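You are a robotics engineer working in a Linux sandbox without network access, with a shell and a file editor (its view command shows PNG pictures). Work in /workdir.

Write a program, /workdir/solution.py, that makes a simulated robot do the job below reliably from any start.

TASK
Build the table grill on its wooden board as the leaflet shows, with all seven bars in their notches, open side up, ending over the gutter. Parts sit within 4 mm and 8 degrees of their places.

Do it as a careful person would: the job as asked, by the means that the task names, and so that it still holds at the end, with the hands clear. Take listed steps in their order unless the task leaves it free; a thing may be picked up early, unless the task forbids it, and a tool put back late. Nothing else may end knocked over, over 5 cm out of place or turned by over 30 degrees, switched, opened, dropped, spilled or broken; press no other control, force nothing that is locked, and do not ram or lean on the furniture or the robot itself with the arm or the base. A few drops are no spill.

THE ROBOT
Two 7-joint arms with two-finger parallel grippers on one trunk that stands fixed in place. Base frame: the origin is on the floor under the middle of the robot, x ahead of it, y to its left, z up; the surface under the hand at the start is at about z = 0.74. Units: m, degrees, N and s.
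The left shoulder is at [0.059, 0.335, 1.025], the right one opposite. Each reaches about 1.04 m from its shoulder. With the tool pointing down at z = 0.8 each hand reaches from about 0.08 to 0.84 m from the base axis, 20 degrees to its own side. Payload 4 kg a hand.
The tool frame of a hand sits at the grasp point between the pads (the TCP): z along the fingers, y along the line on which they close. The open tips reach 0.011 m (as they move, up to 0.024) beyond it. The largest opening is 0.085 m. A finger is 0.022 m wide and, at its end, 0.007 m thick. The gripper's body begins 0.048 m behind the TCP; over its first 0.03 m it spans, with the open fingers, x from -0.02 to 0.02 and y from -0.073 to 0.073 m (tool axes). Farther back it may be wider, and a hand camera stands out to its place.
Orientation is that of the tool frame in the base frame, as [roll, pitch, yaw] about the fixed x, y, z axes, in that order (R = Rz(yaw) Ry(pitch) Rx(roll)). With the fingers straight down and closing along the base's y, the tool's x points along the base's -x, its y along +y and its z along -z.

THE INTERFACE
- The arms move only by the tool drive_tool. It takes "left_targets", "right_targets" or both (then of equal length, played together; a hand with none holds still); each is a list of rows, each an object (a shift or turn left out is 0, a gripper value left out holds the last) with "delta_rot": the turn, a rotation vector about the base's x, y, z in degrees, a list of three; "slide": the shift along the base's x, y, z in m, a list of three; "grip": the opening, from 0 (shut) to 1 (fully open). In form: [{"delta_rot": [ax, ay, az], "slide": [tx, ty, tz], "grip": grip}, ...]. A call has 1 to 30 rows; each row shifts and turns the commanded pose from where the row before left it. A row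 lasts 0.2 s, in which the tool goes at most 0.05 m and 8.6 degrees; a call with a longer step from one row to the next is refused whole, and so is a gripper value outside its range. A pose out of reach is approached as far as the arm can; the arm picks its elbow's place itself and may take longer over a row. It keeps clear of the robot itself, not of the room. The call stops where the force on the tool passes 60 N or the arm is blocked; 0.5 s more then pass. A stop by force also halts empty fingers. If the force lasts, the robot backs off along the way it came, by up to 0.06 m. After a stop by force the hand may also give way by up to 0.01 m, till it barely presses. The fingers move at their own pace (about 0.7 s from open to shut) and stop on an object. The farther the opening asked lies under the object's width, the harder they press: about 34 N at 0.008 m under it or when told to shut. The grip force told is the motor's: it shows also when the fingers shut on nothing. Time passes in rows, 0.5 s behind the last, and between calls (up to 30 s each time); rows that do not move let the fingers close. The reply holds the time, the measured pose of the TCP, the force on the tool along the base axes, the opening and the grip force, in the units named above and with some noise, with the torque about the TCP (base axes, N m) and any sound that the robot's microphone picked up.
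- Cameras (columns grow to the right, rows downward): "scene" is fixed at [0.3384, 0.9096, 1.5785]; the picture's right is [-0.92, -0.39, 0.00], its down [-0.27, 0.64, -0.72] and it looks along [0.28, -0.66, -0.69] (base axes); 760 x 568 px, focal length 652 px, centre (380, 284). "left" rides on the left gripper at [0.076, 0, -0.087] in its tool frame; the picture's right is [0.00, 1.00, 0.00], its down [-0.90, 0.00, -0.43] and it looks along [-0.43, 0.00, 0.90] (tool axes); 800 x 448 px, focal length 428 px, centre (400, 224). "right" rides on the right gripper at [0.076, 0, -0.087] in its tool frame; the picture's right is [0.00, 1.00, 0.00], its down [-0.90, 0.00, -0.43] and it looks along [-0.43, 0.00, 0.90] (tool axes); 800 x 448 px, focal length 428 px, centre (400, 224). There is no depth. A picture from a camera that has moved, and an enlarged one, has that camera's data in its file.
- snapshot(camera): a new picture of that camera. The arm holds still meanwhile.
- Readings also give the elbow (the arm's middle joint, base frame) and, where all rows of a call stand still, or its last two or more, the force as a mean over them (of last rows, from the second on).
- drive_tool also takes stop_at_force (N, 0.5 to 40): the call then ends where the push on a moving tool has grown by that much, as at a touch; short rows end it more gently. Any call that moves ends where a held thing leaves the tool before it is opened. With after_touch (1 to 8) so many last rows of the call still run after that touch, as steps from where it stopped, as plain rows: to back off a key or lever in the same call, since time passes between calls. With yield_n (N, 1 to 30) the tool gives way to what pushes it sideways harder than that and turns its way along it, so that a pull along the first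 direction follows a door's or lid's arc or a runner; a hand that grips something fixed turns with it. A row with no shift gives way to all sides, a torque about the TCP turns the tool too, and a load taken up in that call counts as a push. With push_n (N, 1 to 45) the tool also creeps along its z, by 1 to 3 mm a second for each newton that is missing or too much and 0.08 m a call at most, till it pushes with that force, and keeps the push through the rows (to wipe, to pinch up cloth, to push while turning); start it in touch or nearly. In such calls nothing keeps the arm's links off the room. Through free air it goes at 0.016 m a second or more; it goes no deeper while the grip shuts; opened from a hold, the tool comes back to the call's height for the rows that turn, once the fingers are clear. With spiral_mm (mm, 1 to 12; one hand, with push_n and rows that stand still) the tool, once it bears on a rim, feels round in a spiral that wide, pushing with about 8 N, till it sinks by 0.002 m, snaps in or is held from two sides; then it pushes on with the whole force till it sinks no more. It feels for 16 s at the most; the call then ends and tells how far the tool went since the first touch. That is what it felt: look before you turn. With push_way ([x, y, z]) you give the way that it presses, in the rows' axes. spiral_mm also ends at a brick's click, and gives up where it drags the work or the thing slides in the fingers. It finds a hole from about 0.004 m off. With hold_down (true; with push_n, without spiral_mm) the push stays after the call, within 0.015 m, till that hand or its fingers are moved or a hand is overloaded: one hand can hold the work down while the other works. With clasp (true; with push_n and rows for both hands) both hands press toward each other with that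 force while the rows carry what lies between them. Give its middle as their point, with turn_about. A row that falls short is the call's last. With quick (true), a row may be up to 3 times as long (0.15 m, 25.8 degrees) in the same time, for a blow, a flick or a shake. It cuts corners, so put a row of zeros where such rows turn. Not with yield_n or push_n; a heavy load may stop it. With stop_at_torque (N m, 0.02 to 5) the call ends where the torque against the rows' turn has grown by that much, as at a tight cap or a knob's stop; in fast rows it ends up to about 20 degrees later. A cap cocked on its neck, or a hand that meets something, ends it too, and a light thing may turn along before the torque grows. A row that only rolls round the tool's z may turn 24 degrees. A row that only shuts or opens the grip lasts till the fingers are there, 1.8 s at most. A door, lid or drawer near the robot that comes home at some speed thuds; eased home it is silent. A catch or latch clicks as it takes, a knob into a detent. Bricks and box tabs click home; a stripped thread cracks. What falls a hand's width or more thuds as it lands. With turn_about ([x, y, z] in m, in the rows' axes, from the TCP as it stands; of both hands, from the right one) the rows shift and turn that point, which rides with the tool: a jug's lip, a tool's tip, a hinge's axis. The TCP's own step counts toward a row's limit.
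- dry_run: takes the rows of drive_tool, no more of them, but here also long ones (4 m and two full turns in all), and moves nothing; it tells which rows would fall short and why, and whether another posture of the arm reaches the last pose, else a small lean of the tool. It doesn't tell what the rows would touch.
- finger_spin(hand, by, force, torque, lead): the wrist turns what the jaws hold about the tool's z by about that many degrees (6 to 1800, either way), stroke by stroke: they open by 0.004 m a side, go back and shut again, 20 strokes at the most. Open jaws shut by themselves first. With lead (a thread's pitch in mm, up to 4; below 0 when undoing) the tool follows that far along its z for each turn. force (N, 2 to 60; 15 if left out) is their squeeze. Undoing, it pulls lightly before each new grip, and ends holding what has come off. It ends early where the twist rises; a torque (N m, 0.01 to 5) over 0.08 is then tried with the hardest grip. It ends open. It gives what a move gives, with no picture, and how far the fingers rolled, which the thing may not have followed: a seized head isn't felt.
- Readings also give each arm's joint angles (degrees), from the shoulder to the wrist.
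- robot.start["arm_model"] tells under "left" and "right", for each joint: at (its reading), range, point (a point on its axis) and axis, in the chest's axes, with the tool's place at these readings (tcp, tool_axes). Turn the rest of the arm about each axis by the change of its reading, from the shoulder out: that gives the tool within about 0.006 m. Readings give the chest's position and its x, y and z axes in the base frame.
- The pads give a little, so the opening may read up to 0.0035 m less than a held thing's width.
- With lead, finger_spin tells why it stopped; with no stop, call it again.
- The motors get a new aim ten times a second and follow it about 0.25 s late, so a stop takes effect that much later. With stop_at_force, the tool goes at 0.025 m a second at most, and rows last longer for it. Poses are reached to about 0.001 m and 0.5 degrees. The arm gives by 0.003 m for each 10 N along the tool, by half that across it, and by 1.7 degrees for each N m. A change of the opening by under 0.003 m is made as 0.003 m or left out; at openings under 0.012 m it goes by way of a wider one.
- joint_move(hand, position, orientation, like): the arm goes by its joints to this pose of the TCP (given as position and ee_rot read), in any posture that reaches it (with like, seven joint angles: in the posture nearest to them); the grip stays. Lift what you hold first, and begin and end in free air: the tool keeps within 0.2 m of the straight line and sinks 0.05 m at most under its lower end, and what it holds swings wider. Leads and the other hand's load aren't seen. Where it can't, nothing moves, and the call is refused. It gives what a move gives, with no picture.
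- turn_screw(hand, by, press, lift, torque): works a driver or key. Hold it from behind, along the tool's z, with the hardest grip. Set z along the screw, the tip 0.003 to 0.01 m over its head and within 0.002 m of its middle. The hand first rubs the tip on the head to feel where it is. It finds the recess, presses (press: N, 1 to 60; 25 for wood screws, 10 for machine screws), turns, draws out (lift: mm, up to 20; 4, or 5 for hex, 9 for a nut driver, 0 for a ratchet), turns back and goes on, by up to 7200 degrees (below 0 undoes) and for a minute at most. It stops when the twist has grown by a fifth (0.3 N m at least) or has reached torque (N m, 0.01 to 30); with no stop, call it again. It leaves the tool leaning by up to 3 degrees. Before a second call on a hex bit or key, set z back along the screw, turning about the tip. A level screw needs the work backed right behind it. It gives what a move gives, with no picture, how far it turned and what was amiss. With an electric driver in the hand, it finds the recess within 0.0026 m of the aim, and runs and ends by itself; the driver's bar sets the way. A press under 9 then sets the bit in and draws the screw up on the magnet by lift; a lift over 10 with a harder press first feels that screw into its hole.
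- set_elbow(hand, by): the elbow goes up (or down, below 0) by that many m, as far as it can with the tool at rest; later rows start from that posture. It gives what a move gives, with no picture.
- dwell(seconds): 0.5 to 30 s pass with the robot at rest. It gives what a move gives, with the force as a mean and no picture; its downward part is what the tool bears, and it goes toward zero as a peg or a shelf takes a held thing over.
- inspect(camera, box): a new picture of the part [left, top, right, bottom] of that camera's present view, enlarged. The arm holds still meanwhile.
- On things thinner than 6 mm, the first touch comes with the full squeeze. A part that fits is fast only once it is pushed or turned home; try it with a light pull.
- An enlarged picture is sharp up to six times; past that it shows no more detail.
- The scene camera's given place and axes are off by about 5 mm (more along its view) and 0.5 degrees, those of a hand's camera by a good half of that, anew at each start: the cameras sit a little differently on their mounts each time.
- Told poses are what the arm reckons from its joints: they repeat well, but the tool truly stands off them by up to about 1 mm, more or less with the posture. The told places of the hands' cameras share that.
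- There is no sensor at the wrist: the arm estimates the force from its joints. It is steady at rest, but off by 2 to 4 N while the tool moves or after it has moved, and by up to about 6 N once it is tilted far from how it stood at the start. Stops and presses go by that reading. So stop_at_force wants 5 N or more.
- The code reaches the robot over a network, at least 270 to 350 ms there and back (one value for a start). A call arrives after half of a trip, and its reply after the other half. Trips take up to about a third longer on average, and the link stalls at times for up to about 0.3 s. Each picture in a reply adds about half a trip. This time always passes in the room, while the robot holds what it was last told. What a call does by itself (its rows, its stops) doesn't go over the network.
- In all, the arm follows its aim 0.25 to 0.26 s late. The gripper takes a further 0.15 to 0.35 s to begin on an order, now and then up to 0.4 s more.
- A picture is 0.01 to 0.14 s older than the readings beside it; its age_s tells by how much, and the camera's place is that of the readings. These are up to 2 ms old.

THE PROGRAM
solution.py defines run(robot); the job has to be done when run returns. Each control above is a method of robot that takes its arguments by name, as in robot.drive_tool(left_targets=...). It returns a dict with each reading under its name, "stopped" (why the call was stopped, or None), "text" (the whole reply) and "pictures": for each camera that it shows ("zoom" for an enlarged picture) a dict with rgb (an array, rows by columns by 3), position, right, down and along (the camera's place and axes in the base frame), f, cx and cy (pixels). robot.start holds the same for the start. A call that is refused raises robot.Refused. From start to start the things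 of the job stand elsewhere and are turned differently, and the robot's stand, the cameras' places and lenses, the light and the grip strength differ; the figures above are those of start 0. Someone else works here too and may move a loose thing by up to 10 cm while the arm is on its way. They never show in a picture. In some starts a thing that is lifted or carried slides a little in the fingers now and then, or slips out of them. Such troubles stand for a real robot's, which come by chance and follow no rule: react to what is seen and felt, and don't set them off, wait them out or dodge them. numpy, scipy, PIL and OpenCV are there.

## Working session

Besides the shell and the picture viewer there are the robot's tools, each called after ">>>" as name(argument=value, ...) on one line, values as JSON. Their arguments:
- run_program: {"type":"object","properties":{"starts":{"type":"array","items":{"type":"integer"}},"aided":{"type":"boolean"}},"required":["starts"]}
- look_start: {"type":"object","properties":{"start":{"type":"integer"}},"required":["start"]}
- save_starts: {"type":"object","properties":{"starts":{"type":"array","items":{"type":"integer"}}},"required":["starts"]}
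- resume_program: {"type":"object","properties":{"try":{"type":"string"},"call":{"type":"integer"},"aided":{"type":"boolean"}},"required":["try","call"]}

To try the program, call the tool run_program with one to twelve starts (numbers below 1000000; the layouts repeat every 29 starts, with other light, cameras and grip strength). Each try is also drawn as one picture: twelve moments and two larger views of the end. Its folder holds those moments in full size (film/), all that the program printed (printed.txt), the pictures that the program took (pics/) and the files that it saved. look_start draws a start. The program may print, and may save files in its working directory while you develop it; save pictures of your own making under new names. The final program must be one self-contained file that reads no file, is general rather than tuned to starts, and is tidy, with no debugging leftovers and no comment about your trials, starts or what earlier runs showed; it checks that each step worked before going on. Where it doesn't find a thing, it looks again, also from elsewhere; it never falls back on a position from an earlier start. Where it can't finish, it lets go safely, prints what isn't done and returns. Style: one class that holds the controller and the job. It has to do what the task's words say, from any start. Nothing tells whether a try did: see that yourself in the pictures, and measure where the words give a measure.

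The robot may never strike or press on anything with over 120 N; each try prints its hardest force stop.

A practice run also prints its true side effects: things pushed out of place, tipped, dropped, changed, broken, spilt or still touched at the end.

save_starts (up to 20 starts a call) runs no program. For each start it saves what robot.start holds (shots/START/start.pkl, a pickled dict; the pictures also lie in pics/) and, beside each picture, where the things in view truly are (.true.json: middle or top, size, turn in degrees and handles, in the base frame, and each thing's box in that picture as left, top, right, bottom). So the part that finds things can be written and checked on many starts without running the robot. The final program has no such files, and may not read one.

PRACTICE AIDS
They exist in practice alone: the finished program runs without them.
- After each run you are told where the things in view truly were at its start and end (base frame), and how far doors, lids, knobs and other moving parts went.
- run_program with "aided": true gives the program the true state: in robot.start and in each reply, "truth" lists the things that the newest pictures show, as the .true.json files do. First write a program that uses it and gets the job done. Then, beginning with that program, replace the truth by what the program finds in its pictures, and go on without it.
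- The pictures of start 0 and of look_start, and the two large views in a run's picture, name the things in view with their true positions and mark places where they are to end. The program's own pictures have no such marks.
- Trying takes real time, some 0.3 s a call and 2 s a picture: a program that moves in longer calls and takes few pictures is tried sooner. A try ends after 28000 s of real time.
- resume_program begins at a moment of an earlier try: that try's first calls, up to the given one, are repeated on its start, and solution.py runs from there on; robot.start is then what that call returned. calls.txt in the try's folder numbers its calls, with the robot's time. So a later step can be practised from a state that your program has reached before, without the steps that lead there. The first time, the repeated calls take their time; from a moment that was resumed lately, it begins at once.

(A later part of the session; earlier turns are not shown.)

```bash
cd /workdir && cat src/p0_head.py src/p5_job.py
```

```text
"""Builds the table grill: legs, fire pan, ember pan, gutter, rails and bars, in the leaflet's order.

Every part is known by its shape. The hand cameras find the parts by colour and fit the shapes to
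the pictures' edges, on the table, in the hand and in their seats. Poses are 4 x 4 matrices in the
base frame (m); shapes are given in mm.
"""
import itertools
from contextlib import suppress
from functools import lru_cache
from types import SimpleNamespace

import cv2
import numpy as np
from scipy.spatial import ConvexHull
from scipy.spatial.transform import Rotation

MM = 0.001
DEG = np.pi / 180
TABLE = 0.74
UP = np.array([0.0, 0.0, 1.0])
HANDS = ("left", "right")
RANDOM = np.random.default_rng(0)


# ---------------------------------------------------------------- poses

def frame(position=(0, 0, 0), axes=np.eye(3)):
    pose = np.eye(4)
    pose[:3, :3], pose[:3, 3] = axes, position
    return pose


def shift(x=0.0, y=0.0, z=0.0):
    return frame((x, y, z))


def turn(axes, degrees):
    return frame(axes=Rotation.from_euler(axes, degrees, degrees=True).as_matrix())


def twist(x):
    """The pose of a shift x[:3] and a rotation vector x[3:]."""
    return frame(x[:3], cv2.Rodrigues(np.asarray(x[3:6], float))[0])


def inverse(pose):
    return frame(-pose[:3, 3] @ pose[:3, :3], pose[:3, :3].T)


def carry(pose, points):
    return np.asarray(points) @ pose[:3, :3].T + pose[:3, 3]


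def unit(vector):
    vector = np.asarray(vector, float)
    return vector / np.maximum(np.linalg.norm(vector, axis=-1, keepdims=True), 1e-12)


def heading(pose):
    return np.degrees(np.arctan2(pose[1, 0], pose[0, 0]))


def rotation_between(a, b):
    """The rotation vector (degrees, base axes) that turns pose a into pose b."""
    return Rotation.from_matrix(b[:3, :3] @ a[:3, :3].T).as_rotvec(degrees=True)


def spread(x=0.0, y=0.0, z=0.0, roll=0.0, pitch=0.0, yaw=0.0):
    """Standard deviations of a pose, from mm and degrees."""
    return np.array([x * MM, y * MM, z * MM, roll * DEG, pitch * DEG, yaw * DEG])


LEVEL, ON_SIDE, UPSIDE_DOWN, LYING = np.eye(4), turn("x", 90), turn("x", 180), turn("y", 90)



# ---------------------------------------------------------------- the job

STEPS = dict(leg=4, pan=1, ember=1, gutter=1, rail=2, bar=7)
SEATS = dict(leg=[shift(x * MM, y * MM, 0.044) for x, y in HOLES], pan=[shift(z=0.064)], ember=[shift(z=0.003)],
             gutter=[shift(0, -0.0946, 0.027)], rail=[shift(0, y, 0.03) for y in (0.048, -0.048)],
             bar=[shift(x * MM, -0.009, 0.056) @ turn("z", 90) for x in NOTCHES])
ENTRY = dict(leg=0.012, pan=0.012, ember=0.005, gutter=0.012, rail=0.012, bar=0.009)
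PLAY = dict(leg=(1, 1), pan=(1.5, 1.5), ember=(2, 2), gutter=(3, 1), rail=(1.5, 1), bar=(0, 1.5))
ENDS = dict(leg=box(0, 0, 0, 0, -32, 0), pan=box(-105, 105, -60, 60, 0, 0), ember=box(-85, 85, -42, 42, 0, 0),
            gutter=box(-111, 111, -13, 13, 0, 0), rail=box(-123, 123, 0, 0, 8, 8), bar=box(-60, 60, -4, 4, 0, 0))
ENDS = {kind: points * MM for kind, points in ENDS.items()}


class Trouble(Exception):
    """A step did not work as planned."""


class GrillBuilder:
    """Drives the two arms and builds the grill."""

    def __init__(self, robot):
        self.robot, self.state = robot, robot.start
        self.mounts = {hand: MOUNT for hand in HANDS}
        self.things, self.area, self.falls = [], None, {}
        self.parked, self.hold, self.skew, self.setbacks = set(), None, LEVEL, 0

    # ------------------------------------------------------------ moving

    def tool(self, hand):
        angles = self.state[hand + "_ee_rot"]
        return frame(self.state[hand + "_position"], Rotation.from_euler("xyz", angles, degrees=True).as_matrix())

    def opening(self, hand):
        return self.state[hand + "_opening"] / MM

    def joints(self, hand):
        return self.state[hand + "_joint angles"]

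    def posture(self, hand):
        return to_posture(hand, self.tool(hand), self.joints(hand)[6])

    def drive(self, paths, opening=None, **options):
        """Leads the hands through their poses. With options that ask for a stop at a touch, tells if it came."""
        rows = {hand: rows_along(self.tool(hand), path) for hand, path in paths.items()}
        count = max(map(len, rows.values())) + 1
        for own in rows.values():
            own += [dict(slide=[0, 0, 0]) for _ in range(count - len(own))]
            if opening is not None:
                own[0]["grip"] = min(opening / 85, 1)
        for first in range(0, count, 30):
            self.state = self.robot.drive_tool(**{hand + "_targets": own[first:first + 30] for hand, own in rows.items()},
                                               **options)
            if self.hold and self.opening(self.hold.hand) < 1.3:
                self.lose_hold()
                raise Trouble("the fingers are empty")
            if self.state["stopped"] and not options:
                raise Trouble(self.state["stopped"])
            if self.state["stopped"]:
                return True
        return False

    def off(self, hand, goal):
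        """How far the tool is from a pose: in mm, with a degree counted as 2 mm."""
        here = self.tool(hand)
        return max(np.linalg.norm((goal - here)[:3, 3]) / MM, 2 * np.linalg.norm(rotation_between(here, goal)))

    def move(self, hand, goal, step=0.02, opening=None, **options):
        """A straight move."""
        path = between(self.posture(hand), to_posture(hand, goal, self.joints(hand)[6]), step, 5.0)
        return self.drive({hand: path}, opening, **options)

    def settle(self, hand, goal):
        """Takes out what is left between the tool and a near pose, as far as the arm's fineness allows."""
        for _ in range(3):
            here = self.tool(hand)
            slide, spin = (goal - here)[:3, 3], rotation_between(here, goal)
            slide, spin = slide * (np.abs(slide) > (0.55 * MM, 0.55 * MM, 0.8 * MM)), spin * (np.abs(spin) > 0.4)
            if not slide.any() and not spin.any():
                break
            self.move(hand, frame(here[:3, 3] + slide, twist(np.r_[slide, spin * DEG])[:3, :3] @ here[:3, :3]), 0.005)
        if self.off(hand, goal) > 4:
            raise Trouble(f"the {hand} hand does not get to its place")

    def stroke(self, hand, height, step, **options):
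        """Goes straight up or down to this height."""
        return self.move(hand, shift(z=height - self.tool(hand)[2, 3]) @ self.tool(hand), step, **options)

    def grip(self, hand, opening):
        self.drive({hand: []}, opening)

    def route(self, hand, goal, opening=None, hold=None):
        """The lowest way up, across and down that keeps the hand clear of all things.

        What it holds is kept clear as well, wherever along its length the fingers have caught it.
        """
        start, end = self.posture(hand), to_posture(hand, goal)
        obstacles = self.others(hold and hold.part)
        shapes = [(gripper_shape(round(each)), LEVEL) for each in {self.opening(hand), opening} - {None}]
        if hold:
            solid = SOLIDS[hold.part.kind]
            shapes += [(solid, hold.held @ shift(0.8 * way * solid.high[0], 0, -0.01)) for way in (-1, 1)]
        for height in np.arange(min(start[2], end[2]), 1.3, 0.015):
            a, b = (np.r_[ends[:2], max(height, ends[2]), ends[3:]] for ends in (start, end))
            across = [within_reach(hand, pose) for pose in between(a, b, 0.035, 7.0)]
            if all(lowest(shape, pose @ held) > TABLE + 0.025
                   and all(gap(shape, pose @ held, SOLIDS[thing.kind], thing.pose, 0.025) >= 0.025 for thing in obstacles)
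                   for pose in [from_posture(a)] + across for shape, held in shapes):
                break
        up, down = ([within_reach(hand, pose) for pose in between(*ends, 0.025)] if abs(ends[0][2] - ends[1][2]) > MM else []
                    for ends in ((start, a), (b, end)))
        return up + across + down

    def travel(self, hand, goal, opening=None, hold=None):
        """Goes to a pose over everything on the table, with the part that the hand holds."""
        self.parked.discard(hand)
        goal = within_reach(hand, goal)
        for attempt in range(3):
            if attempt == 2 or self.wrist_flipped(hand):
                self.unwind(hand)
            self.drive({hand: self.route(hand, goal, opening, hold)}, opening)
            self.raise_elbow(hand)
            if self.off(hand, goal) < 6:
                return
        raise Trouble(f"the {hand} hand does not get to its place")

    def raise_elbow(self, hand):
        """Brings an elbow that has wandered to one side back to the top."""
        way = unit(wrist_of(hand, self.tool(hand)))
        elbow = self.state[hand + "_elbow"] - SHOULDER[hand]
        elbow -= (elbow @ way) * way
        if np.linalg.norm(elbow) > 0.1 and unit(elbow) @ unit(UP - way[2] * way) < np.cos(35 * DEG):
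            self.robot.set_elbow(hand=hand, by=0.2)
            self.drive({hand: []})

    def wrist_flipped(self, hand):
        return abs(self.joints(hand)[4]) > 90 and self.joints(hand)[5] < 0

    def unwind(self, hand):
        """Takes the hand up, and the arm by its joints back to an easy posture."""
        self.move(hand, within_reach(hand, shift(z=max(1.08 - self.tool(hand)[2, 3], 0)) @ self.tool(hand)))
        self.state = self.robot.joint_move(hand=hand, position=[0.5, 0.33 * SIDE[hand], 1.1], orientation=[180, 0, 0],
                                           like=[0, 30, 0, 60, 0, 90, 0])

    def park(self, hand):
        """Takes the hand aside, to where its camera watches the grill."""
        if hand not in self.parked:
            middle, side = self.one("board").pose[:3, 3], SIDE[hand]
            eye = (max(middle[0] - 0.1, 0.52), side * max(0.38, side * middle[1] + 0.45), TABLE + 0.46)
            self.travel(hand, aimed(eye, middle + 0.08 * UP, (0, side, 0)), 85)
            self.parked.add(hand)

    # ------------------------------------------------------------ looking

    def view_of(self, hand, picture):
        view = make_view(picture, self.tool(hand) @ self.mounts[hand])
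        view.hand, view.tool, view.opening = hand, self.tool(hand), self.opening(hand)
        view.blockers = [(gripper_shape(round(self.opening(each)), each != hand), self.tool(each)) for each in HANDS]
        return view

    def look(self, hand):
        return self.view_of(hand, self.robot.snapshot(camera=hand)["pictures"][hand])

    def watch(self, hand):
        """An enlarged view of the grill from the parked hand."""
        return self.view_of(hand, self.robot.inspect(camera=hand, box=[200, 112, 600, 336])["pictures"]["zoom"])

    def one(self, kind):
        return next((thing for thing in self.things if thing.kind == kind), None)

    def others(self, *things):
        return [other for other in self.things if all(other is not thing for thing in things)]

    def fit_fingers(self, views):
        """Finds how each camera sits on its hand, from where it sees the finger pads."""
        for hand in HANDS:
            pads = LEVEL
            for search in (True, False):
                terms = [(view, shape, lambda x, seen=inverse(MOUNT) @ pads: seen @ twist(x), [(cover, view.tool @ pads)])
                         for view in views if view.hand == hand for shape, cover in [pads_shape(round(view.opening, 1))]]
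                bare = [(SimpleNamespace(**{**vars(view), "blockers": [], "eye": view.tool @ MOUNT}), *rest)
                        for view, *rest in terms]
                pads = pads @ twist(fit(bare, spread(4, 3, 4, 0.2, 0.15, 0.2), search))
            self.mounts[hand] = inverse(pads) @ MOUNT
        for view in views:
            view.eye = view.tool @ self.mounts[view.hand]

    def fit_skews(self, views, things):
        """Turns each camera about its fingertips until all views agree on where these things are."""
        def skew(x, hand):
            first = 3 * HANDS.index(hand)
            return twist(np.r_[0, 0, 0, x[first:first + 3]])

        def place(x, k):
            return things[k].pose @ twist((x[6 + 3 * k], x[7 + 3 * k], 0, 0, 0, x[8 + 3 * k]))

        terms = [(view, SHAPES[thing.kind],
                  lambda x, view=view, k=k: inverse(view.tool @ skew(x, view.hand) @ self.mounts[view.hand]) @ place(x, k),
                  outlines(self.others(thing))) for view in views for k, thing in enumerate(things)]
        x = fit(terms, np.r_[np.full(6, 0.4 * DEG), np.tile((2 * MM, 2 * MM, DEG), len(things))], False)
        for hand in HANDS:
            self.mounts[hand] = skew(x, hand) @ self.mounts[hand]
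        for view in views:
            view.eye = view.tool @ self.mounts[view.hand]

    def tour(self):
        """Pictures of the whole table from above, from other places after each setback."""
        views = []
        self.parked.clear()
        for hand in filter(self.wrist_flipped, HANDS):
            self.unwind(hand)
        back, aside = ((0, 0), (0, 0), (0.05, 0.09), (0.05, -0.09))[self.setbacks % 4]
        for far, left, right in ((0, 0.42, -0.14), (1, 0.42, -0.12), (1, 0.14, -0.42), (0, 0.14, -0.42)):
            x, lean = (0.72, -32) if far else (0.59, 0)
            goals = {hand: from_posture(np.array((x - back, y + aside, 1.055, 0, lean, 180)))
                     for hand, y in zip(HANDS, (left, right))}
            self.drive({hand: self.route(hand, goal, 85) for hand, goal in goals.items()}, 85)
            for hand in HANDS:
                self.raise_elbow(hand)
            views += [self.look(hand) for hand in HANDS]
        return views

    def refit(self, views, thing, sigma, search=True):
        """Fits a thing again near its known pose; sigma holds along and about the base's axes."""
        return fit_pose(views, SHAPES[thing.kind], thing.pose, sigma, outlines(self.others(thing)),
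                        frame(middle_of(thing.kind, thing.pose)), search)

    def survey(self):
        """Finds the grill as far as it is built, and all the things that lie around it."""
        views, first = [], self.area is None
        if first:
            views = [self.view_of(hand, self.robot.start["pictures"][hand]) for hand in HANDS]
            self.drive({hand: [] for hand in HANDS}, 20)
            narrow = [self.look(hand) for hand in HANDS]
        views += self.tour()
        if first:
            self.fit_fingers(views + narrow)
        for view in views:
            view.clues = clue_maps(view)
        if first:
            self.area = table_area(views)
        self.find_grill(views)
        fallen = [part for part in self.loose() if part.fallen]
        self.things = self.others(*fallen)
        for part in fallen:
            self.falls[part.kind] = middle_of(part.kind, part.pose)
            self.hunt(part.kind)
        known = self.grill() + [part for part in self.loose() if part.fallen]
        earlier, self.things = self.others(*known), known
        for kinds in (("pan", "leaflet"), ("ember", "gutter", "block", "full_rack" if self.lacking("rail") else "rack"),
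< truncated lines 326-444 >
...pose) @ part.pose
            pose = pose @ shift(*offset[:2, 3]) @ turn("z", heading(offset))
        part.pose, part.seat, part.fallen = pose, seat, False

    def check_seat(self, hand, part, seat, lengthwise, skew=None):
        """Sees that a part lies in its seat; else it counts as fallen."""
        part.pose, part.seat, part.fallen = self.seat_pose(part.kind, seat), None, True
        seen = self.gauge(hand, part, [spread(lengthwise, 1.5, 1, 1, 1, 1)], part.pose, False, skew)
        part.pose = seen.pose
        if seen.quality < 0.38 or not self.sits(part, seat, 0.0033):
            raise Trouble(f"the {part.kind} does not lie in its seat")
        self.take_as_seated(part, seat)

    def check_bars(self):
        """Looks at all the bars once more, from above."""
        middle = self.seat_pose("bar", 3)[:3, 3]
        hand = HANDS[int(middle[1] < 0)]
        self.park(OTHER[hand])
        for part in sorted((thing for thing in self.things if thing.kind == "bar"), key=lambda bar: bar.seat):
            if part.seat % 4 == 0:
                self.travel(hand, viewpoint(hand, self.seat_pose("bar", part.seat + 1)[:3, 3], 0.27, -UP, self.tool(hand)), 85)
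            self.check_seat(hand, part, part.seat, 5)

    def ways_to_seat(self, kind, pose, things):
        leans = (0, -6, 6) if kind == "rail" else (0,)
        places = [(abs(lean) / 5, pose @ shift(z=0.012) @ turn("x", lean) @ shift(z=-0.012)) for lean in leans]
        return [ways_to_put(hand, kind, places, things) for hand in HANDS]

    def plan_fetch(self, part, puts, later, bound):
        """The easiest way to lay a part on a free spot from which, with the later things built, it goes to its seat."""
        things, best = self.others(part), None
        takes = [ways_to_take(hand, part, things, 0.7 * self.setbacks) for hand in HANDS]
        for spot in itertools.islice(free_spots(part, things + later, self.area), 16):
            there = thing_at(part.kind, spot)
            onward = plan_move(there, [ways_to_take(hand, there, things + later) for hand in HANDS], puts, things + later, bound)
            plan = onward and plan_move(part, takes, [ways_to_put(hand, part.kind, [(0, spot)], things) for hand in HANDS],
                                        things, bound - onward.cost)
            if plan:
                best, bound, plan.seat = plan, plan.cost + onward.cost, None
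                if onward.cost < 3:
                    break
        return best

    def plan_ahead(self):
        """A way to fetch a part that would be hard to get at once the fire pan stands on its legs."""
        pan = thing_at("pan", self.seat_pose("pan", 0))
        later = [pan, thing_at("gutter", pan.pose @ SEATS["gutter"][0])]
        for part in self.loose("gutter") + self.loose("ember") + self.loose("bar"):
            if part.fetched or gap(SOLIDS[part.kind], part.pose, SOLIDS["board"], self.one("board").pose, 0.2) >= 0.2:
                continue
            part.fetched, built = True, later[:2 if part.kind == "bar" else 1]
            things = self.others(part, self.one("pan"))
            puts = self.ways_to_seat(part.kind, pan.pose @ SEATS[part.kind][STEPS[part.kind] // 2], built)
            hemmed = plan_move(part, [ways_to_take(hand, part, things + built) for hand in HANDS], puts, things + built, 20)
            if not hemmed or hemmed.cost > 3:
                plan = self.plan_fetch(part, puts, built, hemmed.cost - 1 if hemmed else 20)
                if plan:
                    return plan
        return None

    def choose(self, kind):
        """How to go on with a part of this kind: which one, with which hands and grasps, to its seat or nearer to it."""
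        plan = self.plan_ahead() if kind == "pan" else None
        if plan:
            return plan
        seat = self.free_seats(kind)[0]
        pose = self.seat_pose(kind, seat)
        parts = sorted(self.loose(kind), key=lambda thing: np.linalg.norm((thing.pose - pose)[:2, 3]))
        parts = [part for part in parts if part.fallen and any(
            gap(SOLIDS[kind], part.pose, SOLIDS[thing.kind], thing.pose) < 0.005 for thing in self.grill())] or parts
        ways = [(part, self.ways_to_seat(kind, pose, self.others(part))) for part in parts]
        for part, puts in ways:
            if not plan or plan.cost > 3:
                takes = [ways_to_take(hand, part, self.others(part), 0.7 * self.setbacks) for hand in HANDS]
                plan = plan_move(part, takes, puts, self.others(part), plan.cost if plan else 20) or plan
        if plan:
            plan.seat, plan.symmetry = seat, inverse(pose) @ plan.put.pose
        for part, puts in ways:
            if not plan or plan.seat is not None and plan.cost > 7:
                plan = self.plan_fetch(part, puts, [], plan.cost - 2 if plan else 25) or plan
        if not plan:
            raise Trouble(f"no {kind} can be found and reached")
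        return plan

    # ------------------------------------------------------------ handling a part

    def check_hold(self, hold=None):
        hold = hold or self.hold
        if not max(hold.width - 4, 1.3) < self.opening(hold.hand) < hold.width + 3:
            raise Trouble(f"the {self.hold.part.kind} is not between the fingers")

    def bring(self, pose):
        """Carries the held part to this pose."""
        self.travel(self.hold.hand, pose @ inverse(self.hold.held), hold=self.hold)
        self.check_hold()

    def size_up(self, part, take):
        """Looks at the whole part, and then from above the grasp; checks and corrects the part's pose."""
        hand, wide = take.hand, max(take.opening, 45)
        rise = next((z for z in np.arange(0.07, 0.2, 0.01) if room_for(shift(z=z) @ take.tool, wide, self.things) >= 0.012), 0.2)
        whole = viewpoint(hand, middle_of(part.kind, part.pose), 0.24 if part.kind == "leg" else 0.31, -UP, take.tool)
        views = []
        for pose, opening in ((whole, 85), (shift(z=rise) @ take.tool, wide)):
            self.travel(hand, pose, opening)
            views.append(self.look(hand))
        upright = part.kind == "leg" and abs(part.pose[2, 2]) > 0.9
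        askew = spread(z=1.5, roll=1.5, pitch=1.5) * part.fallen
        seen = self.refit(views, part, spread(2.5, 2.5, yaw=0 if upright else 1.5) + askew)
        if seen.quality < 0.42 or seen.weakest < 0.2:
            raise Trouble(f"the {part.kind} is not where it was")
        part.pose = seen.pose
        if part.kind == "bar" and self.falls and not part.fallen:
            part.fallen = bar_side(views, part.pose, self.others(part)).pose[:3, 2] @ part.pose[:3, 2] < 0.9
            if part.fallen:
                raise Trouble("the bar lies on another side")

    def pick(self, part, take):
        hand, grasp = take.hand, inverse(part.pose) @ take.tool
        self.park(OTHER[hand])
        self.size_up(part, take)
        goal = part.pose @ grasp
        self.grip(hand, take.opening)
        for rise in (0.04, 0):
            if self.move(hand, within_reach(hand, shift(z=rise) @ goal), 0.005, stop_at_force=10):
                raise Trouble(f"the hand met something on its way to the {part.kind}")
        self.settle(hand, goal)
        self.hold = SimpleNamespace(**vars(take), part=part, origin=goal @ take.held)
        self.grip(hand, 0)
        self.check_hold()
        self.move(hand, within_reach(hand, shift(z=0.03) @ self.tool(hand)), 0.008)
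        self.check_hold()

    def lose_hold(self):
        """Notes that the held part has left the hand, and about where."""
        hold, self.hold = self.hold, None
        hold.part.pose, hold.part.fallen = self.tool(hold.hand) @ hold.held, True

    def let_go(self, opening):
        hand = self.hold.hand
        self.lose_hold()
        self.grip(hand, opening)
        self.move(hand, within_reach(hand, shift(z=0.06) @ self.tool(hand)), 0.01)

    def set_down(self, pose, opening):
        """Lowers the held part to this pose until it touches, and lets go of it."""
        hold = self.hold
        self.bring(shift(z=0.03) @ pose)
        self.move(hold.hand, shift(z=-0.003) @ pose @ inverse(hold.held), 0.003, stop_at_force=7)
        self.let_go(opening)

    def receive(self, put):
        """Closes the other hand on the held part, with the grasp that it needs."""
        hold, hand = self.hold, put.hand
        part, tool = hold.part, self.tool(hold.hand)
        part.pose = tool @ hold.held
        self.travel(hand, part.pose @ inverse(put.held) @ shift(z=-0.08), max(put.width + 24, 45))
        seen = fit_pose([self.look(hand), self.look(hold.hand)], SHAPES[part.kind], part.pose, spread(3, 2, 3, 2, 4, 1.5),
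                        pivot=tool @ shift(z=0.015))
        if seen.quality < 0.35:
            raise Trouble(f"the {part.kind} has shifted in the fingers")
        goal = seen.pose @ inverse(put.held)
        self.move(hand, goal @ shift(z=-0.04), opening=put.width + 24)
        if self.move(hand, goal, 0.005, stop_at_force=8):
            raise Trouble(f"the hand met something on its way to the {part.kind}")
        self.settle(hand, goal)
        self.grip(hand, 0)
        self.check_hold(put)
        self.hold = SimpleNamespace(**vars(put), part=part, origin=None)

    def hand_over(self, meeting, put):
        self.bring(meeting)
        try:
            self.receive(put)
        finally:
            idle = OTHER[self.hold.hand] if self.hold else put.hand
            self.grip(idle, min(self.opening(idle) + 14, 85))
            self.move(idle, self.tool(idle) @ shift(z=-0.07), 0.01)
            self.park(idle)

    def spot_for(self, hold):
        """A pose on the table at which the held part can be left."""
        part, things = hold.part, self.others(hold.part)
        part.pose = frame(self.tool(hold.hand)[:3, 3], DOWN) @ hold.held
        for spot in itertools.islice(free_spots(part, things, self.area), 60):
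            tools = spot @ SYMMETRIES[part.kind] @ inverse(hold.held)
            for tool in tools[strain(hold.hand, tools) < 2]:
                if room_for(tool, hold.width + 12, things) > 0.005 and lowest(gripper_shape(round(hold.width)), tool) > TABLE:
                    return tool @ hold.held
        raise Trouble(f"there is no room for the {part.kind}")

    def back_off(self):
        """Sets down a part that is still held, and takes both hands up."""
        hold = self.hold
        if hold:
            opening = max(hold.opening, self.opening(hold.hand) + 6)
            if hold.origin is not None and self.off(hold.hand, hold.origin @ inverse(hold.held)) < 5:
                self.let_go(opening)
            else:
                hold.width = self.opening(hold.hand)
                self.set_down(self.spot_for(hold) if hold.origin is None or hold.part.fallen else hold.origin, opening)
        for hand in HANDS:
            if self.tool(hand)[2, 3] < TABLE + 0.22:
                self.move(hand, within_reach(hand, shift(z=0.06) @ self.tool(hand)), 0.01)

    def measure(self, plan, sigma, fresh=False):
        """Measures the held part; gives the tool's pose that would put it in its seat."""
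        hold, part, tool = self.hold, plan.part, self.tool(self.hold.hand)
        self.check_hold()
        part.pose = tool @ hold.held
        seen = self.gauge(hold.hand, part, [sigma, spread(5, 0.4, 5, 1.5, 8, 1)], tool @ shift(z=0.015), True,
                          None if fresh else self.skew)
        if seen.quality < 0.2:
            raise Trouble(f"the {part.kind} has shifted in the fingers")
        hold.held, part.pose, self.skew = inverse(tool) @ seen.skew @ seen.pose, seen.pose, seen.skew
        return seen.skew @ self.seat_pose(part.kind, plan.seat) @ plan.symmetry @ inverse(hold.held)

    def place(self, plan):
        hand, part = self.hold.hand, plan.part
        seat = self.seat_pose(part.kind, plan.seat)
        aside = shift(*seat[:3, 1] * (-0.003 if part.kind == "gutter" else 0))
        self.bring(shift(z=0.05) @ aside @ seat @ plan.symmetry)
        for nudge in np.array(((0, 0), (0, 0), (1, 0), (-1, 0), (0, 1), (0, -1))) * PLAY[part.kind] * MM:
            goal = aside @ self.measure(plan, spread(1.2, 0.4, 1, 1.5, 1.5, 0.7), True)
            if self.move(hand, shift(z=ENTRY[part.kind] + 0.003) @ goal, 0.005, stop_at_force=10):
                raise Trouble(f"the {part.kind} met something on its way to the seat")
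            goal = shift(*seat[:3, :2] @ nudge) @ self.measure(plan, spread(0.7, 0.3, 0.5, 1, 0.7, 0.5))
            self.settle(hand, shift(z=self.tool(hand)[2, 3] - goal[2, 3]) @ goal)
            self.stroke(hand, goal[2, 3] - 0.003, 0.002, stop_at_force=7)
            goal = self.measure(plan, spread(0.7, 0.3, 0.7, 1, 1.8, 0.5))
            if self.sits(part, plan.seat, 0.0032):
                break
            self.stroke(hand, goal[2, 3] + 0.05, 0.01)
        else:
            raise Trouble(f"the {part.kind} does not go into its seat")
        self.let_go(plan.put.opening)
        self.check_seat(hand, part, plan.seat, 1.5, self.skew)

    def carry_out(self, plan):
        self.pick(plan.part, plan.take)
        if plan.meeting is not None:
            self.hand_over(plan.meeting, plan.put)
        if plan.seat is None:
            self.set_down(plan.put.pose, plan.put.opening)
            plan.part.pose, plan.part.fallen = plan.put.pose, False
        else:
            self.place(plan)

    def to_do(self):
        """The parts that are not in their seats yet, in the leaflet's order."""
        seated = [thing.kind for thing in self.grill()]
        return [kind for kind, count in STEPS.items() for _ in range(count - seated.count(kind))]

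    def finish(self):
        """Lets go of whatever is still held, takes the hands aside and tells what is left to do."""
        with suppress(Trouble, self.robot.Refused):
            self.back_off()
        with suppress(Trouble, self.robot.Refused):
            if self.hold:
                self.stroke(self.hold.hand, TABLE, 0.005, stop_at_force=7)
                self.let_go(self.opening(self.hold.hand) + 12)
        for hand in HANDS if self.things else ():
            with suppress(Trouble, self.robot.Refused):
                self.park(hand)
        if self.to_do():
            print("not done:", ", ".join(self.to_do()))

    def run(self):
        least = len(self.to_do())
        while self.setbacks < 8:
            try:
                self.back_off()
                self.survey()
                while self.to_do():
                    self.carry_out(self.choose(self.to_do()[0]))
                    if len(self.to_do()) < least:
                        least, self.setbacks = len(self.to_do()), 0
                if self.setbacks < 3:
                    self.check_bars()
                break
            except (Trouble, self.robot.Refused):
                self.setbacks += 1
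        self.finish()


def run(robot):
    GrillBuilder(robot).run()
```

```bash
cd /workdir && sed -n 245,375p src/p5_job.py
```

```text
        self.things = self.others(*fallen)
        for part in fallen:
            self.falls[part.kind] = middle_of(part.kind, part.pose)
            self.hunt(part.kind)
        known = self.grill() + [part for part in self.loose() if part.fallen]
        earlier, self.things = self.others(*known), known
        for kinds in (("pan", "leaflet"), ("ember", "gutter", "block", "full_rack" if self.lacking("rail") else "rack"),
                      ("rail", "bar", "leg")):
            wanted = {kind: self.lacking(kind) for kind in kinds}
            self.things = self.things + find(views, wanted, self.things, self.area, earlier=earlier)
            self.find_racked_rails(views)
        for thing in self.others(*known):
            thing.pose = self.refit(views, thing, spread(1.5, 1.5, yaw=0.7), False).pose
        for kind in STEPS:
            if self.lacking(kind) and not first:
                self.hunt(kind)
        if any(map(self.lacking, STEPS)) and self.setbacks < 3:
            raise Trouble("a part is missing")

    def hunt(self, kind):
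        """Looks from four sides for a part near where one of its kind fell, or else at the grill."""
        place = self.falls.get(kind, self.one("board").pose[:3, 3])
        ground = relief(self.things, *(middle + CELL * np.arange(-25, 26) for middle in place[:2]))
        place = np.r_[place[:2], min(ground.mean(), TABLE + 0.12)]
        hand, views = HANDS[int(place[1] < 0)], []
        self.park(OTHER[hand])
        for bearing in np.arange(0, 360, 90) + 30 * self.setbacks:
            way = turn("yz", (24, bearing))[:3, :3] @ -UP
            self.travel(hand, viewpoint(hand, place, 0.34, way, self.tool(hand)), 85)
            views.append(self.look(hand))
        seats = self.free_seats(kind) if kind == self.to_do()[0] else []
        seen = find_fallen(views, kind, self.things, place, [self.seat_pose(kind, seat) for seat in seats])
        if seen.quality > 0.42 and seen.evidence > 20:
            part = thing_at(kind, seen.pose)
            part.fallen = True
            self.things.append(part)
            for seat in seats:
                if self.sits(part, seat, 0.0025):
                    self.take_as_seated(part, seat)

    def lacking(self, kind):
        return STEPS.get(kind, 1) - sum(thing.kind == kind for thing in self.things)

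    def find_grill(self, views):
        """Checks that the grill stands where it stood, or else finds it by its board or its pan."""
        kind, height = ("board", 0.0) if "pan" in self.to_do() else ("pan", SEATS["pan"][0][2, 3])
        base = self.one(kind)
        seen = base and self.refit(views, base, spread(3, 3, yaw=1.5))
        if not seen or seen.quality < 0.4:
            found = find(views, {kind: 1}, [], self.area, height)
            if not found:
                raise Trouble(f"the grill's {kind} is not to be seen")
            seen = found[0]
            if kind == "board" and seen.pose[0, 1] < 0:
                seen.pose = seen.pose @ turn("z", 180)
        if not base:
            self.things = [seen]
            self.fit_skews(views, self.things)
            seen.pose = self.refit(views, seen, spread(1.5, 1.5, yaw=0.7), False).pose
            return
        motion = seen.pose @ inverse(base.pose)
        for thing in self.grill():
            thing.pose = motion @ thing.pose

    def find_racked_rails(self, views):
        rack = self.one("full_rack")
        if rack:
            rack.kind = "rack"
            rails = [thing_at("rail", rack.pose @ shift(0, y, 0.008)) for y in (0.024, -0.024)]
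            for rail in rails:
                seen = fit_pose(views, SHAPES["rail"], rail.pose, spread(3, 1, yaw=0.4), outlines(self.things))
                rail.pose, rail.score = seen.pose, seen.quality
            rails.sort(key=lambda rail: -rail.score)
            self.things += [rail for rail in rails[:self.lacking("rail")] if rail.score > max(0.3, 0.6 * rails[0].score)]

    # ------------------------------------------------------------ the grill

    def base_for(self, kind):
        return self.one("board" if kind in ("leg", "pan") else "pan")

    def seat_pose(self, kind, seat):
        return self.base_for(kind).pose @ SEATS[kind][seat]

    def grill(self):
        return [thing for thing in self.things if thing.kind == "board" or thing.seat is not None]

    def gauge(self, hand, part, sigmas, pivot, held, skew=None):
        """Measures a part against the grill with both cameras, and puts the grill where this hand finds it.

        What is left of the hand's error comes as skew; that of an earlier gauge near by may be given.
        """
        views = [self.look(hand), self.watch(OTHER[hand])]
        known = LEVEL if skew is None else skew
        views[0].eye = inverse(known) @ views[0].eye
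        bases = outlines(thing for thing in self.grill() if thing.kind in ("board", "pan") and thing is not part)
        seen = fit_on_grill(views, bases, SHAPES[part.kind], inverse(known) @ part.pose if held else part.pose, sigmas,
                            pivot, outlines(self.others(part)), held, skew is None)
        if seen.base_quality < 0.3:
            raise Trouble("the grill is not where it was")
        back = known @ inverse(seen.error)
        level = frame(carry(back, pivot[:3, 3]) * (1, 1, 0)) @ turn("z", heading(back)) @ frame(-pivot[:3, 3] * (1, 1, 0))
        for thing in self.grill():
            thing.pose = level @ thing.pose
        seen.pose, seen.skew = level @ seen.pose, back @ inverse(level)
        return seen

    def loose(self, kind=None):
        return [thing for thing in self.things if thing.kind in STEPS and thing.seat is None and kind in (None, thing.kind)]

    def free_seats(self, kind):
        """The free seats for this kind in the order of filling; for the legs the farthest one first."""
        seats = set(range(STEPS[kind])) - {thing.seat for thing in self.things if thing.kind == kind}
        return sorted(seats, key=lambda seat: -np.linalg.norm(self.seat_pose(kind, seat)[:2, 3]) if kind == "leg" else seat)

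    def sits(self, part, seat, slack):
        """Whether a part is down in this seat, with none of its ends off by more than the slack (m)."""
        ends = ENDS[part.kind]
        gaps = min((carry(part.pose, ends) - carry(self.seat_pose(part.kind, seat) @ symmetry, ends)
                    for symmetry in SYMMETRIES[part.kind]), key=np.linalg.norm)
        return max(np.linalg.norm(gaps[:, :2], axis=1).max(), 0.8 * np.abs(gaps[:, 2]).max(), 1.3 * gaps[:, 2].mean()) < slack

    def take_as_seated(self, part, seat):
        """Counts a part to the grill. The fire pan keeps the play with which it stands on its legs."""
        pose = self.seat_pose(part.kind, seat)
        if part.kind == "pan":
            offset = inverse(pose) @ part.pose
            pose = pose @ shift(*offset[:2, 3]) @ turn("z", heading(offset))
        part.pose, part.seat, part.fallen = pose, seat, False

    def check_seat(self, hand, part, seat, lengthwise, skew=None):
        """Sees that a part lies in its seat; else it counts as fallen."""
```

```bash
cd /workdir && cat src/p4_arms.py
```

```text
# ---------------------------------------------------------------- the arms' reach

SIDE = dict(left=1, right=-1)
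OTHER = dict(left="right", right="left")
SHOULDER = {hand: np.array([0.059, 0.335 * side, 1.025]) for hand, side in SIDE.items()}
UPPER_ARM, FOREARM, WRIST, SPAN = 0.4208, 0.3143, 0.3095, 0.722
DOWN = np.diag([-1.0, 1.0, -1.0])
MOUNT = frame((0.076, 0, -0.087), np.array([(0, 1, 0), (-0.903, 0, -0.42964), (-0.42964, 0, 0.903)]).T)


def wrist_of(hand, poses):
    """Where the wrist stands, seen from the shoulder."""
    return poses[..., :3, 3] - WRIST * poses[..., :3, 2] - SHOULDER[hand]


def yaw_of(hand, poses):
    """The yaw in the middle of the last joint's range, and how far the tool is turned from it."""
    x, z = poses[..., :3, 0], poses[..., :3, 2]
    level = x + x[..., 2:] / (1.0001 - z[..., 2:]) * z
    wrist = wrist_of(hand, poses)
    middle = np.degrees(np.arctan2(wrist[..., 1], wrist[..., 0])) - 20 * SIDE[hand] + 180
    return middle, (np.degrees(np.arctan2(-level[..., 1], -level[..., 0])) - middle + 180) % 360 - 180


def strain(hand, poses, steepest=62):
    """How near tool poses are to the arm's limits: about 0 at ease, about 1 near one, infinite beyond."""
    wrist = wrist_of(hand, poses)
    span, way = np.linalg.norm(wrist, axis=-1, keepdims=True), unit(wrist)
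    along = (UPPER_ARM ** 2 - FOREARM ** 2 + span ** 2) / (2 * span)
    elbow = along * way + np.sqrt(np.maximum(UPPER_ARM ** 2 - along ** 2, 0)) * unit(UP - way[..., 2:] * way)
    bend = np.degrees(np.arccos((unit(wrist - elbow) * poses[..., :3, 2]).sum(-1).clip(-1, 1)))
    shoulder = np.degrees(np.arctan2((elbow[..., :2] * unit(wrist[..., :2])).sum(-1), elbow[..., 2]))
    lean = np.degrees(np.arccos(-poses[..., 2, 2].clip(-1, 1)))
    across = -SIDE[hand] * poses[..., 1, 3]
    shares = np.array([(span[..., 0] - 0.68) / (SPAN - 0.68), (0.35 - span[..., 0]) / 0.06, (bend - 95) / 18, (35 - bend) / 22,
                       (25 - shoulder) / 18, lean / steepest, (np.abs(yaw_of(hand, poses)[1]) - 90) / 58, across / 0.2]).clip(0)
    return np.where(shares.max(0) > 1, np.inf, (shares ** 2).sum(0))


def to_posture(hand, pose, last_joint=0.0):
    """A tool pose as its position, its lean (two angles) and its yaw, counted as the last joint turns."""
    way = pose[:3, 2]
    lean = unit((way[1], -way[0], 0)) * np.degrees(np.arccos(np.clip(-way[2], -1, 1)))
    middle, yaw = yaw_of(hand, pose)
    return np.r_[pose[:3, 3], lean[:2], middle + yaw + 360 * np.round((-SIDE[hand] * last_joint - yaw) / 360)]


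def from_posture(posture):
    return twist(np.r_[posture[:3], np.radians(posture[3:5]), 0]) @ turn("z", posture[5]) @ frame(axes=DOWN)


def between(start, end, step=0.04, angle=7.0):
    """The poses of a straight move between two postures, from the first step to the end."""
    way = end - start
    count = int(np.ceil(max(np.linalg.norm(way[:3]) / step, np.linalg.norm(way[3:]) / angle, 1e-6)))
    return [from_posture(start + way * k / count) for k in range(1, count + 1)]


def within_reach(hand, pose):
    """The pose, drawn level towards the shoulder as far as the arm needs."""
    wrist = wrist_of(hand, pose)
    excess = np.linalg.norm(wrist[:2]) - np.sqrt(SPAN ** 2 - wrist[2] ** 2)
    return shift(*-max(excess, 0) * unit(wrist[:2])) @ pose


def aimed(eye, target, side):
    """The tool pose that points the hand's camera from eye at target, with the camera on this side of the hand."""
    along = unit(np.subtract(target, eye))
    right = unit(np.cross(along, side))
    return frame(eye, np.c_[right, np.cross(along, right), along]) @ inverse(MOUNT)


SIGHTS = np.array([aimed((0, 0, 0), turn("yz", (slant, bearing))[:3, :3] @ -UP, turn("z", side)[:3, 0]) for slant in (0, 12, 24, 36)
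                   for bearing in range(0, 360, 30 if slant else 360) for side in range(0, 360, 20)])


def viewpoint(hand, target, distance, way, near):
    """An easy tool pose, turned much as the pose near, whose camera looks at the target about along this way."""
    poses, along = SIGHTS.copy(), (SIGHTS @ MOUNT)[:, :3, 2]
    poses[:, :3, 3] += target - distance * along
    costs = (np.minimum(3 * strain(hand, poses), 12 + 30 * np.linalg.norm(wrist_of(hand, poses), axis=1))
             + 30 * (1 - along @ unit(way)) + np.abs(yaw_of(hand, poses)[1] - yaw_of(hand, near)[1]) / 100)
    return poses[np.argmin(costs)]


def rows_along(start, poses):
    return [dict(slide=(b[:3, 3] - a[:3, 3]).tolist(), delta_rot=rotation_between(a, b).tolist())
            for a, b in zip([start] + poses, poses)]


# ---------------------------------------------------------------- grasps

def site(point, width, bites, cost=0.0, roll=0, tilts=range(-60, 61, 10)):
    """A place to grip (mm) from above, or from a side turned by roll; bites are how far the tips pass it."""
    return SimpleNamespace(pose=shift(*np.multiply(point, MM)) @ turn("x", roll) @ frame(axes=DOWN), width=width,
                           bites=bites, cost=cost, tilts=tilts)


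SLIGHT = range(-40, 41, 20)
SITES = dict(
    leg=[site((0, 0, 8), 19, (14, 7)),
         site((0, 0, 10), 19, (4, 2, 0.5), 0.5, tilts=(-55, -50, -45, -40, -35, 35, 40, 45, 50, 55))]
    + [site((0, 0, z), 19, (7.5, 5, 3), 0.5 + z / 15, tilts=(-90, 90)) for z in (0, 3, 14)]
    + [site((x, 0, 0), 64, (5.5,), abs(x) / 8, 90, (0,)) for x in (0, -4, 4, -8, 8)],
    pan=[site((x, y, z), 3, (24, 16), cost + abs(x) / 25) for x in (0, -20, 20) for y, z, cost in ((-78.7, 44, 0), (78.7, 74, 0.3))],
    ember=[site((x, y, 18), 3, (11, 6), abs(x) / 40) for x in (0, -20, 20) for y in (-40.5, 40.5)],
    gutter=[site((x, y, 15), 2.5, (9, 6, 3), abs(x) / 50) for x in (0, -20, 20, -36, 36, -50, 50) for y in (-11.75, 11.75)]
    + [site((x, 0, 10), width, (bite, 2), abs(x) / 50, roll, SLIGHT) for x in (0, -48, 48)
       for roll, width, bite in ((0, 26, 7), (90, 20, 11), (-90, 20, 11), (180, 26, 7))],
    rail=[site((x, 0, 22), 4, (12, 6, 0), (x / 50) ** 2) for x in (0, -16.5, 16.5, -33, 33, -49.5, 49.5, -82.5, 82.5)]
    + [site((x, 0, 17.5), 35, (0.6,), (x / 50) ** 2, roll, (0,)) for x in (-16.5, 16.5, -49.5, 49.5) for roll in (-90, 90)],
    bar=[site((x, 0, 11), 16, (5.5, 3.5, 1.5, -0.5), (x / 40) ** 2) for x in (0, -12, 12, -24, 24, -36, 36, -50, 50, -64, 64)]
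    + [site((x, 0, 8), 16, (6.5, 3.5, 1), (x / 40) ** 2, roll, SLIGHT) for x in (0, -24, 24, -45, 45) for roll in (-90, 90, 180)]
    + [site((x, 2 * way, 8), 20, (4.4 - 0.18 * abs(tilt),), 0.5 + (x / 40) ** 2 + abs(tilt) / 30, 56.3 * way, (tilt,))
       for x in (0, -24, 24, -45, 45) for way in (-1, 1) for tilt in SLIGHT])
SYMMETRIES = {kind: np.array([LEVEL, turn("z", 180)]) for kind in SITES}
SYMMETRIES.update(pan=np.array([LEVEL]),
                  leg=np.array([end @ turn("z", yaw) for end in (LEVEL, UPSIDE_DOWN) for yaw in range(0, 360, 15)]))
HAND_BOXES = MM * np.array([[(-20, -75, -70), (20, 75, 25)], [(-59, -75, -350), (98, 75, -70)]])
ROLLS = np.array([0, -7, 7, -12, 12, -17, 17, -22, 22, -27, 27])
MEETINGS = np.array([shift(x, y, z) @ turn("zyx", (yaw, lean, roll)) for x in (0.45, 0.58) for y in (0, -0.1, 0.1)
                     for z in (0.96, 1.04) for yaw in (0, -30, 30) for lean in (0, -25) for roll in (0, -15, 15)])


@lru_cache(None)
def grasps_of(kind):
    """The ways to hold a part: the tool's poses in the part's frame, with their widths and costs.

    A hand may also come with a roll, to which the pads then turn the part; rolls holds these turns.
    The gutter is best held so that the hand's camera sees one of its ends.
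    """
    ways = [(spot, spot.pose @ turn("z", flip) @ turn("y", tilt) @ shift(z=(bite - tip_reach(spot.width)) * MM), rank)
            for spot in SITES[kind] for flip in ((0,) if kind == "leg" else (0, 180)) for tilt in spot.tilts
            for rank, bite in enumerate(spot.bites)]
    turns = np.array([turn("x", roll) for roll in ROLLS[:dict(leg=1, pan=1, rail=3).get(kind)]])
    pivots = [shift(z=0.008) if kind == "rail" else spot.pose for spot, _, _ in ways]
    spare = np.array([(spot.bites[rank] - min(spot.bites)) / spot.width for spot, _, rank in ways])
    angles = np.abs(ROLLS[:len(turns)])
    poses = np.array([pose for _, pose, _ in ways])
    ends = np.array([carry(inverse(pose @ MOUNT), box(-114, 114, 0, 0, 15, 15) * MM) for pose in poses])
    blind = (kind == "gutter") & (np.abs(ends[..., 1]) > 0.46 * ends[..., 2]).all(1)
    return SimpleNamespace(poses=poses, widths=[spot.width for spot, _, _ in ways],
                           costs=np.array([spot.cost + 0.25 * rank for spot, _, rank in ways]) + 1.5 * blind,
                           rolls=np.array([pivot @ turns @ inverse(pivot) for pivot in pivots]),
                           roll_costs=np.where(np.sin(angles * DEG) / 2 <= spare[:, None], 0.2 * angles, np.inf))


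def room_for(pose, opening, things, most=0.012):
    """How far a hand at this pose and opening (mm) stays from the things."""
    return min([most] + [gap(gripper_shape(round(opening)), pose, SOLIDS[thing.kind], thing.pose, most) for thing in things])


def near_hand(pose, things, most):
    """The things that may come this near to an open hand at this pose."""
    back = inverse(pose)
    hulls = [carry(back @ thing.pose, SOLIDS[thing.kind].hull) for thing in things]
    return [thing for thing, hull in zip(things, hulls)
            if any((hull.min(0) < high + most).all() and (hull.max(0) > low - most).all() for low, high in HAND_BOXES)]


def lowest(shape, poses):
    return (poses[..., 2, :3] @ shape.hull.T).min(-1) + poses[..., 2, 3]


def crowding(pose, width, spares, part, things):
    """The cost of a hand's nearness to things as it comes down, opens and shuts round the part, and the best opening (mm)."""
    def cost_of(room):
        return 2 * ramp(room, 0.008, 0) ** 2 + 4 * max(-room / MM, 0) if room > -2.5 * MM else np.inf

    best, things = (np.inf, None), near_hand(pose, things, 0.02)
    shut = cost_of(room_for(pose, width, things)) if lowest(gripper_shape(round(width)), pose) > TABLE + MM else np.inf
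    for rank, opening in enumerate(np.add(width, spares)):
        if (0.4 * rank + shut < best[0] and lowest(gripper_shape(round(opening)), pose) > TABLE + MM
                and room_for(pose, opening, [part], MM) > 0.5 * MM):
            cost = shut
            for rise in (0, 0.025):
                if 0.4 * rank + cost < best[0]:
                    cost = max(cost, cost_of(room_for(shift(z=rise) @ pose, opening, things)))
            best = min(best, (0.4 * rank + cost, opening), key=lambda entry: entry[0])
    return best


def options(hand, kind, tools, parts, costs, spares, things):
    """One end of a move. For each grasp it holds a floor under its cost, and finds its easiest tool pose when asked."""
    grasps = grasps_of(kind)
    costs = costs + np.maximum(strain(hand, tools), strain(hand, shift(z=0.02) @ tools)) + grasps.costs[:, None] / 2
    costs[np.abs(tools[..., 2, 1]) > 0.47] = np.inf
    things = [thing for thing in things if min(np.linalg.norm((parts - thing.pose)[:, :2, 3], axis=1)) < 0.55]

    @lru_cache(None)
    def best(g):
        way = SimpleNamespace(cost=np.inf)
        for k in np.argsort(costs[g]):
            if costs[g, k] >= way.cost:
                break
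            extra, opening = crowding(tools[g, k], grasps.widths[g], spares, thing_at(kind, parts[k]), things)
            if costs[g, k] + extra < way.cost:
                way = SimpleNamespace(cost=costs[g, k] + extra, hand=hand, tool=tools[g, k], pose=parts[k], opening=opening,
                                      width=grasps.widths[g], held=inverse(grasps.poses[g]))
        return way

    return SimpleNamespace(hand=hand, floors=costs.min(1), best=best)


def ways_to_take(hand, part, things, whim=0.0):
    """A hand's options to take the part; whim is a random cost, to come upon other ways after a failure."""
    grasps, turns = grasps_of(part.kind), SYMMETRIES[part.kind]
    aligned = (part.pose @ turns[None, :, None] @ grasps.rolls[:, None]).reshape(len(grasps.poses), -1, 4, 4)
    costs = np.tile(grasps.roll_costs, len(turns)) + whim * RANDOM.random((len(aligned), 1))
    costs[lowest(SOLIDS[part.kind], aligned) < lowest(SOLIDS[part.kind], part.pose) - 0.002] = np.inf
    return options(hand, part.kind, aligned @ grasps.poses[:, None], np.array([part.pose] * aligned.shape[1]), costs,
                   (20, 13, 8, 5), things)


def ways_to_put(hand, kind, places, things):
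    """A hand's options to bring a part to one of the places (cost, pose)."""
    ends = np.array([pose @ symmetry for _, pose in places for symmetry in SYMMETRIES[kind]])
    costs = np.repeat([cost for cost, _ in places], len(SYMMETRIES[kind]))
    return options(hand, kind, ends @ grasps_of(kind).poses[:, None], ends, costs, (12, 7, 4), things)


def plan_carry(takes, puts, bound):
    """The easiest move with one hand, if it costs less than bound."""
    plan, floors = None, takes.floors + puts.floors
    for tries, g in enumerate(np.argsort(floors)):
        if floors[g] + 0.02 * tries >= bound:
            break
        if puts.best(g).cost + takes.floors[g] < bound and puts.best(g).cost + takes.best(g).cost < bound:
            bound = takes.best(g).cost + puts.best(g).cost
            plan = SimpleNamespace(cost=bound, take=takes.best(g), put=puts.best(g), meeting=None)
    return plan


def meeting_for(kind, take, put, things):
    """The cost and the part's pose at which one hand best gives it to the other."""
    a, b = inverse(take.held), inverse(put.held)
    if gap(gripper_shape(round(take.width + 12)), a, gripper_shape(round(put.width + 24)), b, 0.012) < 0.012:
        return np.inf, None
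    across = unit(carry(a, -WRIST * UP) - carry(b, -WRIST * UP)) * SIDE[take.hand]
    ahead = unit(np.cross(a[:3, 2] + b[:3, 2], across))
    poses = MEETINGS @ inverse(frame((a + b)[:3, 3] / 2, np.c_[ahead, across, np.cross(ahead, across)]))
    costs = 3 * poses[:, 2, 3] + sum(np.maximum(*(strain(hand, poses @ hold @ shift(z=back), 88) for back in (0, -0.08)))
                                     for hand, hold in ((take.hand, a), (put.hand, b)))
    for k in np.argsort(costs)[:20]:
        if (min(room_for(poses[k] @ hold, 50, things, 0.04) for hold in (a, b)) >= 0.04
                and all(gap(SOLIDS[kind], poses[k], SOLIDS[thing.kind], thing.pose, 0.04) >= 0.04 for thing in things)):
            return costs[k], poses[k]
    return np.inf, None


def plan_handover(kind, takes, puts, things, bound):
    """The easiest move in which one hand takes a long part and the other puts it, if it costs less than bound."""
    holds, plan = grasps_of(kind).poses, None
    givers, takers = (np.flatnonzero(np.isfinite(ways.floors)) for ways in (takes, puts))
    opposed = np.arccos((holds[givers, :3, 2] @ holds[takers, :3, 2].T).clip(-1, 1)) / np.pi
    floors = takes.floors[givers, None] + puts.floors[takers] + 3 + 2.5 * opposed ** 2
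    for back, least in ((-0.015, 0.045), (0.05, 0.08), (0.11, 0.125), (0.25, 0.2)):
        points = holds[:, :3, 3] - back * holds[:, :3, 2]
        floors[np.linalg.norm(points[givers, None] - points[takers], axis=-1) < least] = np.inf
    tries = 0
    for k in np.argsort(floors, None):
        if floors.flat[k] >= bound or tries == 200:
            break
        put = puts.best(takers[k % len(takers)])
        take = takes.best(givers[k // len(takers)]) if put.cost < bound else put
        if take.cost + put.cost + 3 < bound:
            tries += 1
            cost, meeting = meeting_for(kind, take, put, things)
            if take.cost + put.cost + cost < bound:
                bound = take.cost + put.cost + cost
                plan = SimpleNamespace(cost=bound, take=take, put=put, meeting=meeting)
    return plan


def plan_move(part, takes, puts, things, bound):
    """The easiest way to move a part, with each hand's options to take and to put it, if it costs less than bound."""
    plan = None
    for take, put in zip(takes, puts):
        plan = plan_carry(take, put, plan.cost if plan else bound) or plan
    if part.kind in ("gutter", "rail", "bar"):
        for take, put in zip(takes, puts[::-1]):
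            plan = plan_handover(part.kind, take, put, things, plan.cost - 2 if plan else bound) or plan
    if plan:
        plan.part = part
    return plan


def free_spots(part, things, area):
    """Places at which the part could lie on the table with room around it, the nearest first."""
    shape = SOLIDS[part.kind]
    rest = max([LEVEL] + RESTS.get(part.kind, []), key=lambda axes: max(
        (part.pose @ symmetry)[2, :3] @ axes[2, :3] for symmetry in SYMMETRIES[part.kind]))
    room = CELL * cv2.distanceTransform((area & (relief(things) < TABLE + MM)).astype(np.uint8), cv2.DIST_L2, 3)
    cells = np.argwhere(room[::5, ::5] > 0.025) * 5
    cells = cells[(GRID_X[cells[:, 0]] < 0.76) & (np.abs(GRID_Y[cells[:, 1]]) < 0.66)]
    spots = []
    for yaw in range(0, 180 if rest[2, 1] == 0 and part.kind != "pan" else 360, 15):
        pose = turn("z", yaw) @ resting(part.kind, rest)
        body = np.unique(np.rint(carry(pose, shape.probes)[:, :2] / (3 * CELL)).astype(int), axis=0) * 3
        under = (cells[:, None] + body).clip(0, np.subtract(room.shape, 1))
        least = room[under[..., 0], under[..., 1]].min(1)
        for (i, j), margin in zip(cells[least > 0.016], least[least > 0.016]):
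            spot = shift(GRID_X[i], GRID_Y[j]) @ pose
            spots.append((np.linalg.norm((spot - part.pose)[:2, 3]) + 8 * max(0.045 - margin, 0) + max(spot[0, 3] - 0.62, 0), spot))
    chosen = []
    for _, spot in sorted(spots, key=lambda entry: entry[0]):
        if all(np.linalg.norm((spot - other)[:2, 3]) + 0.1 * np.linalg.norm((spot - other)[:2, :3]) > 0.1 for other in chosen):
            chosen.append(spot)
            yield spot
```

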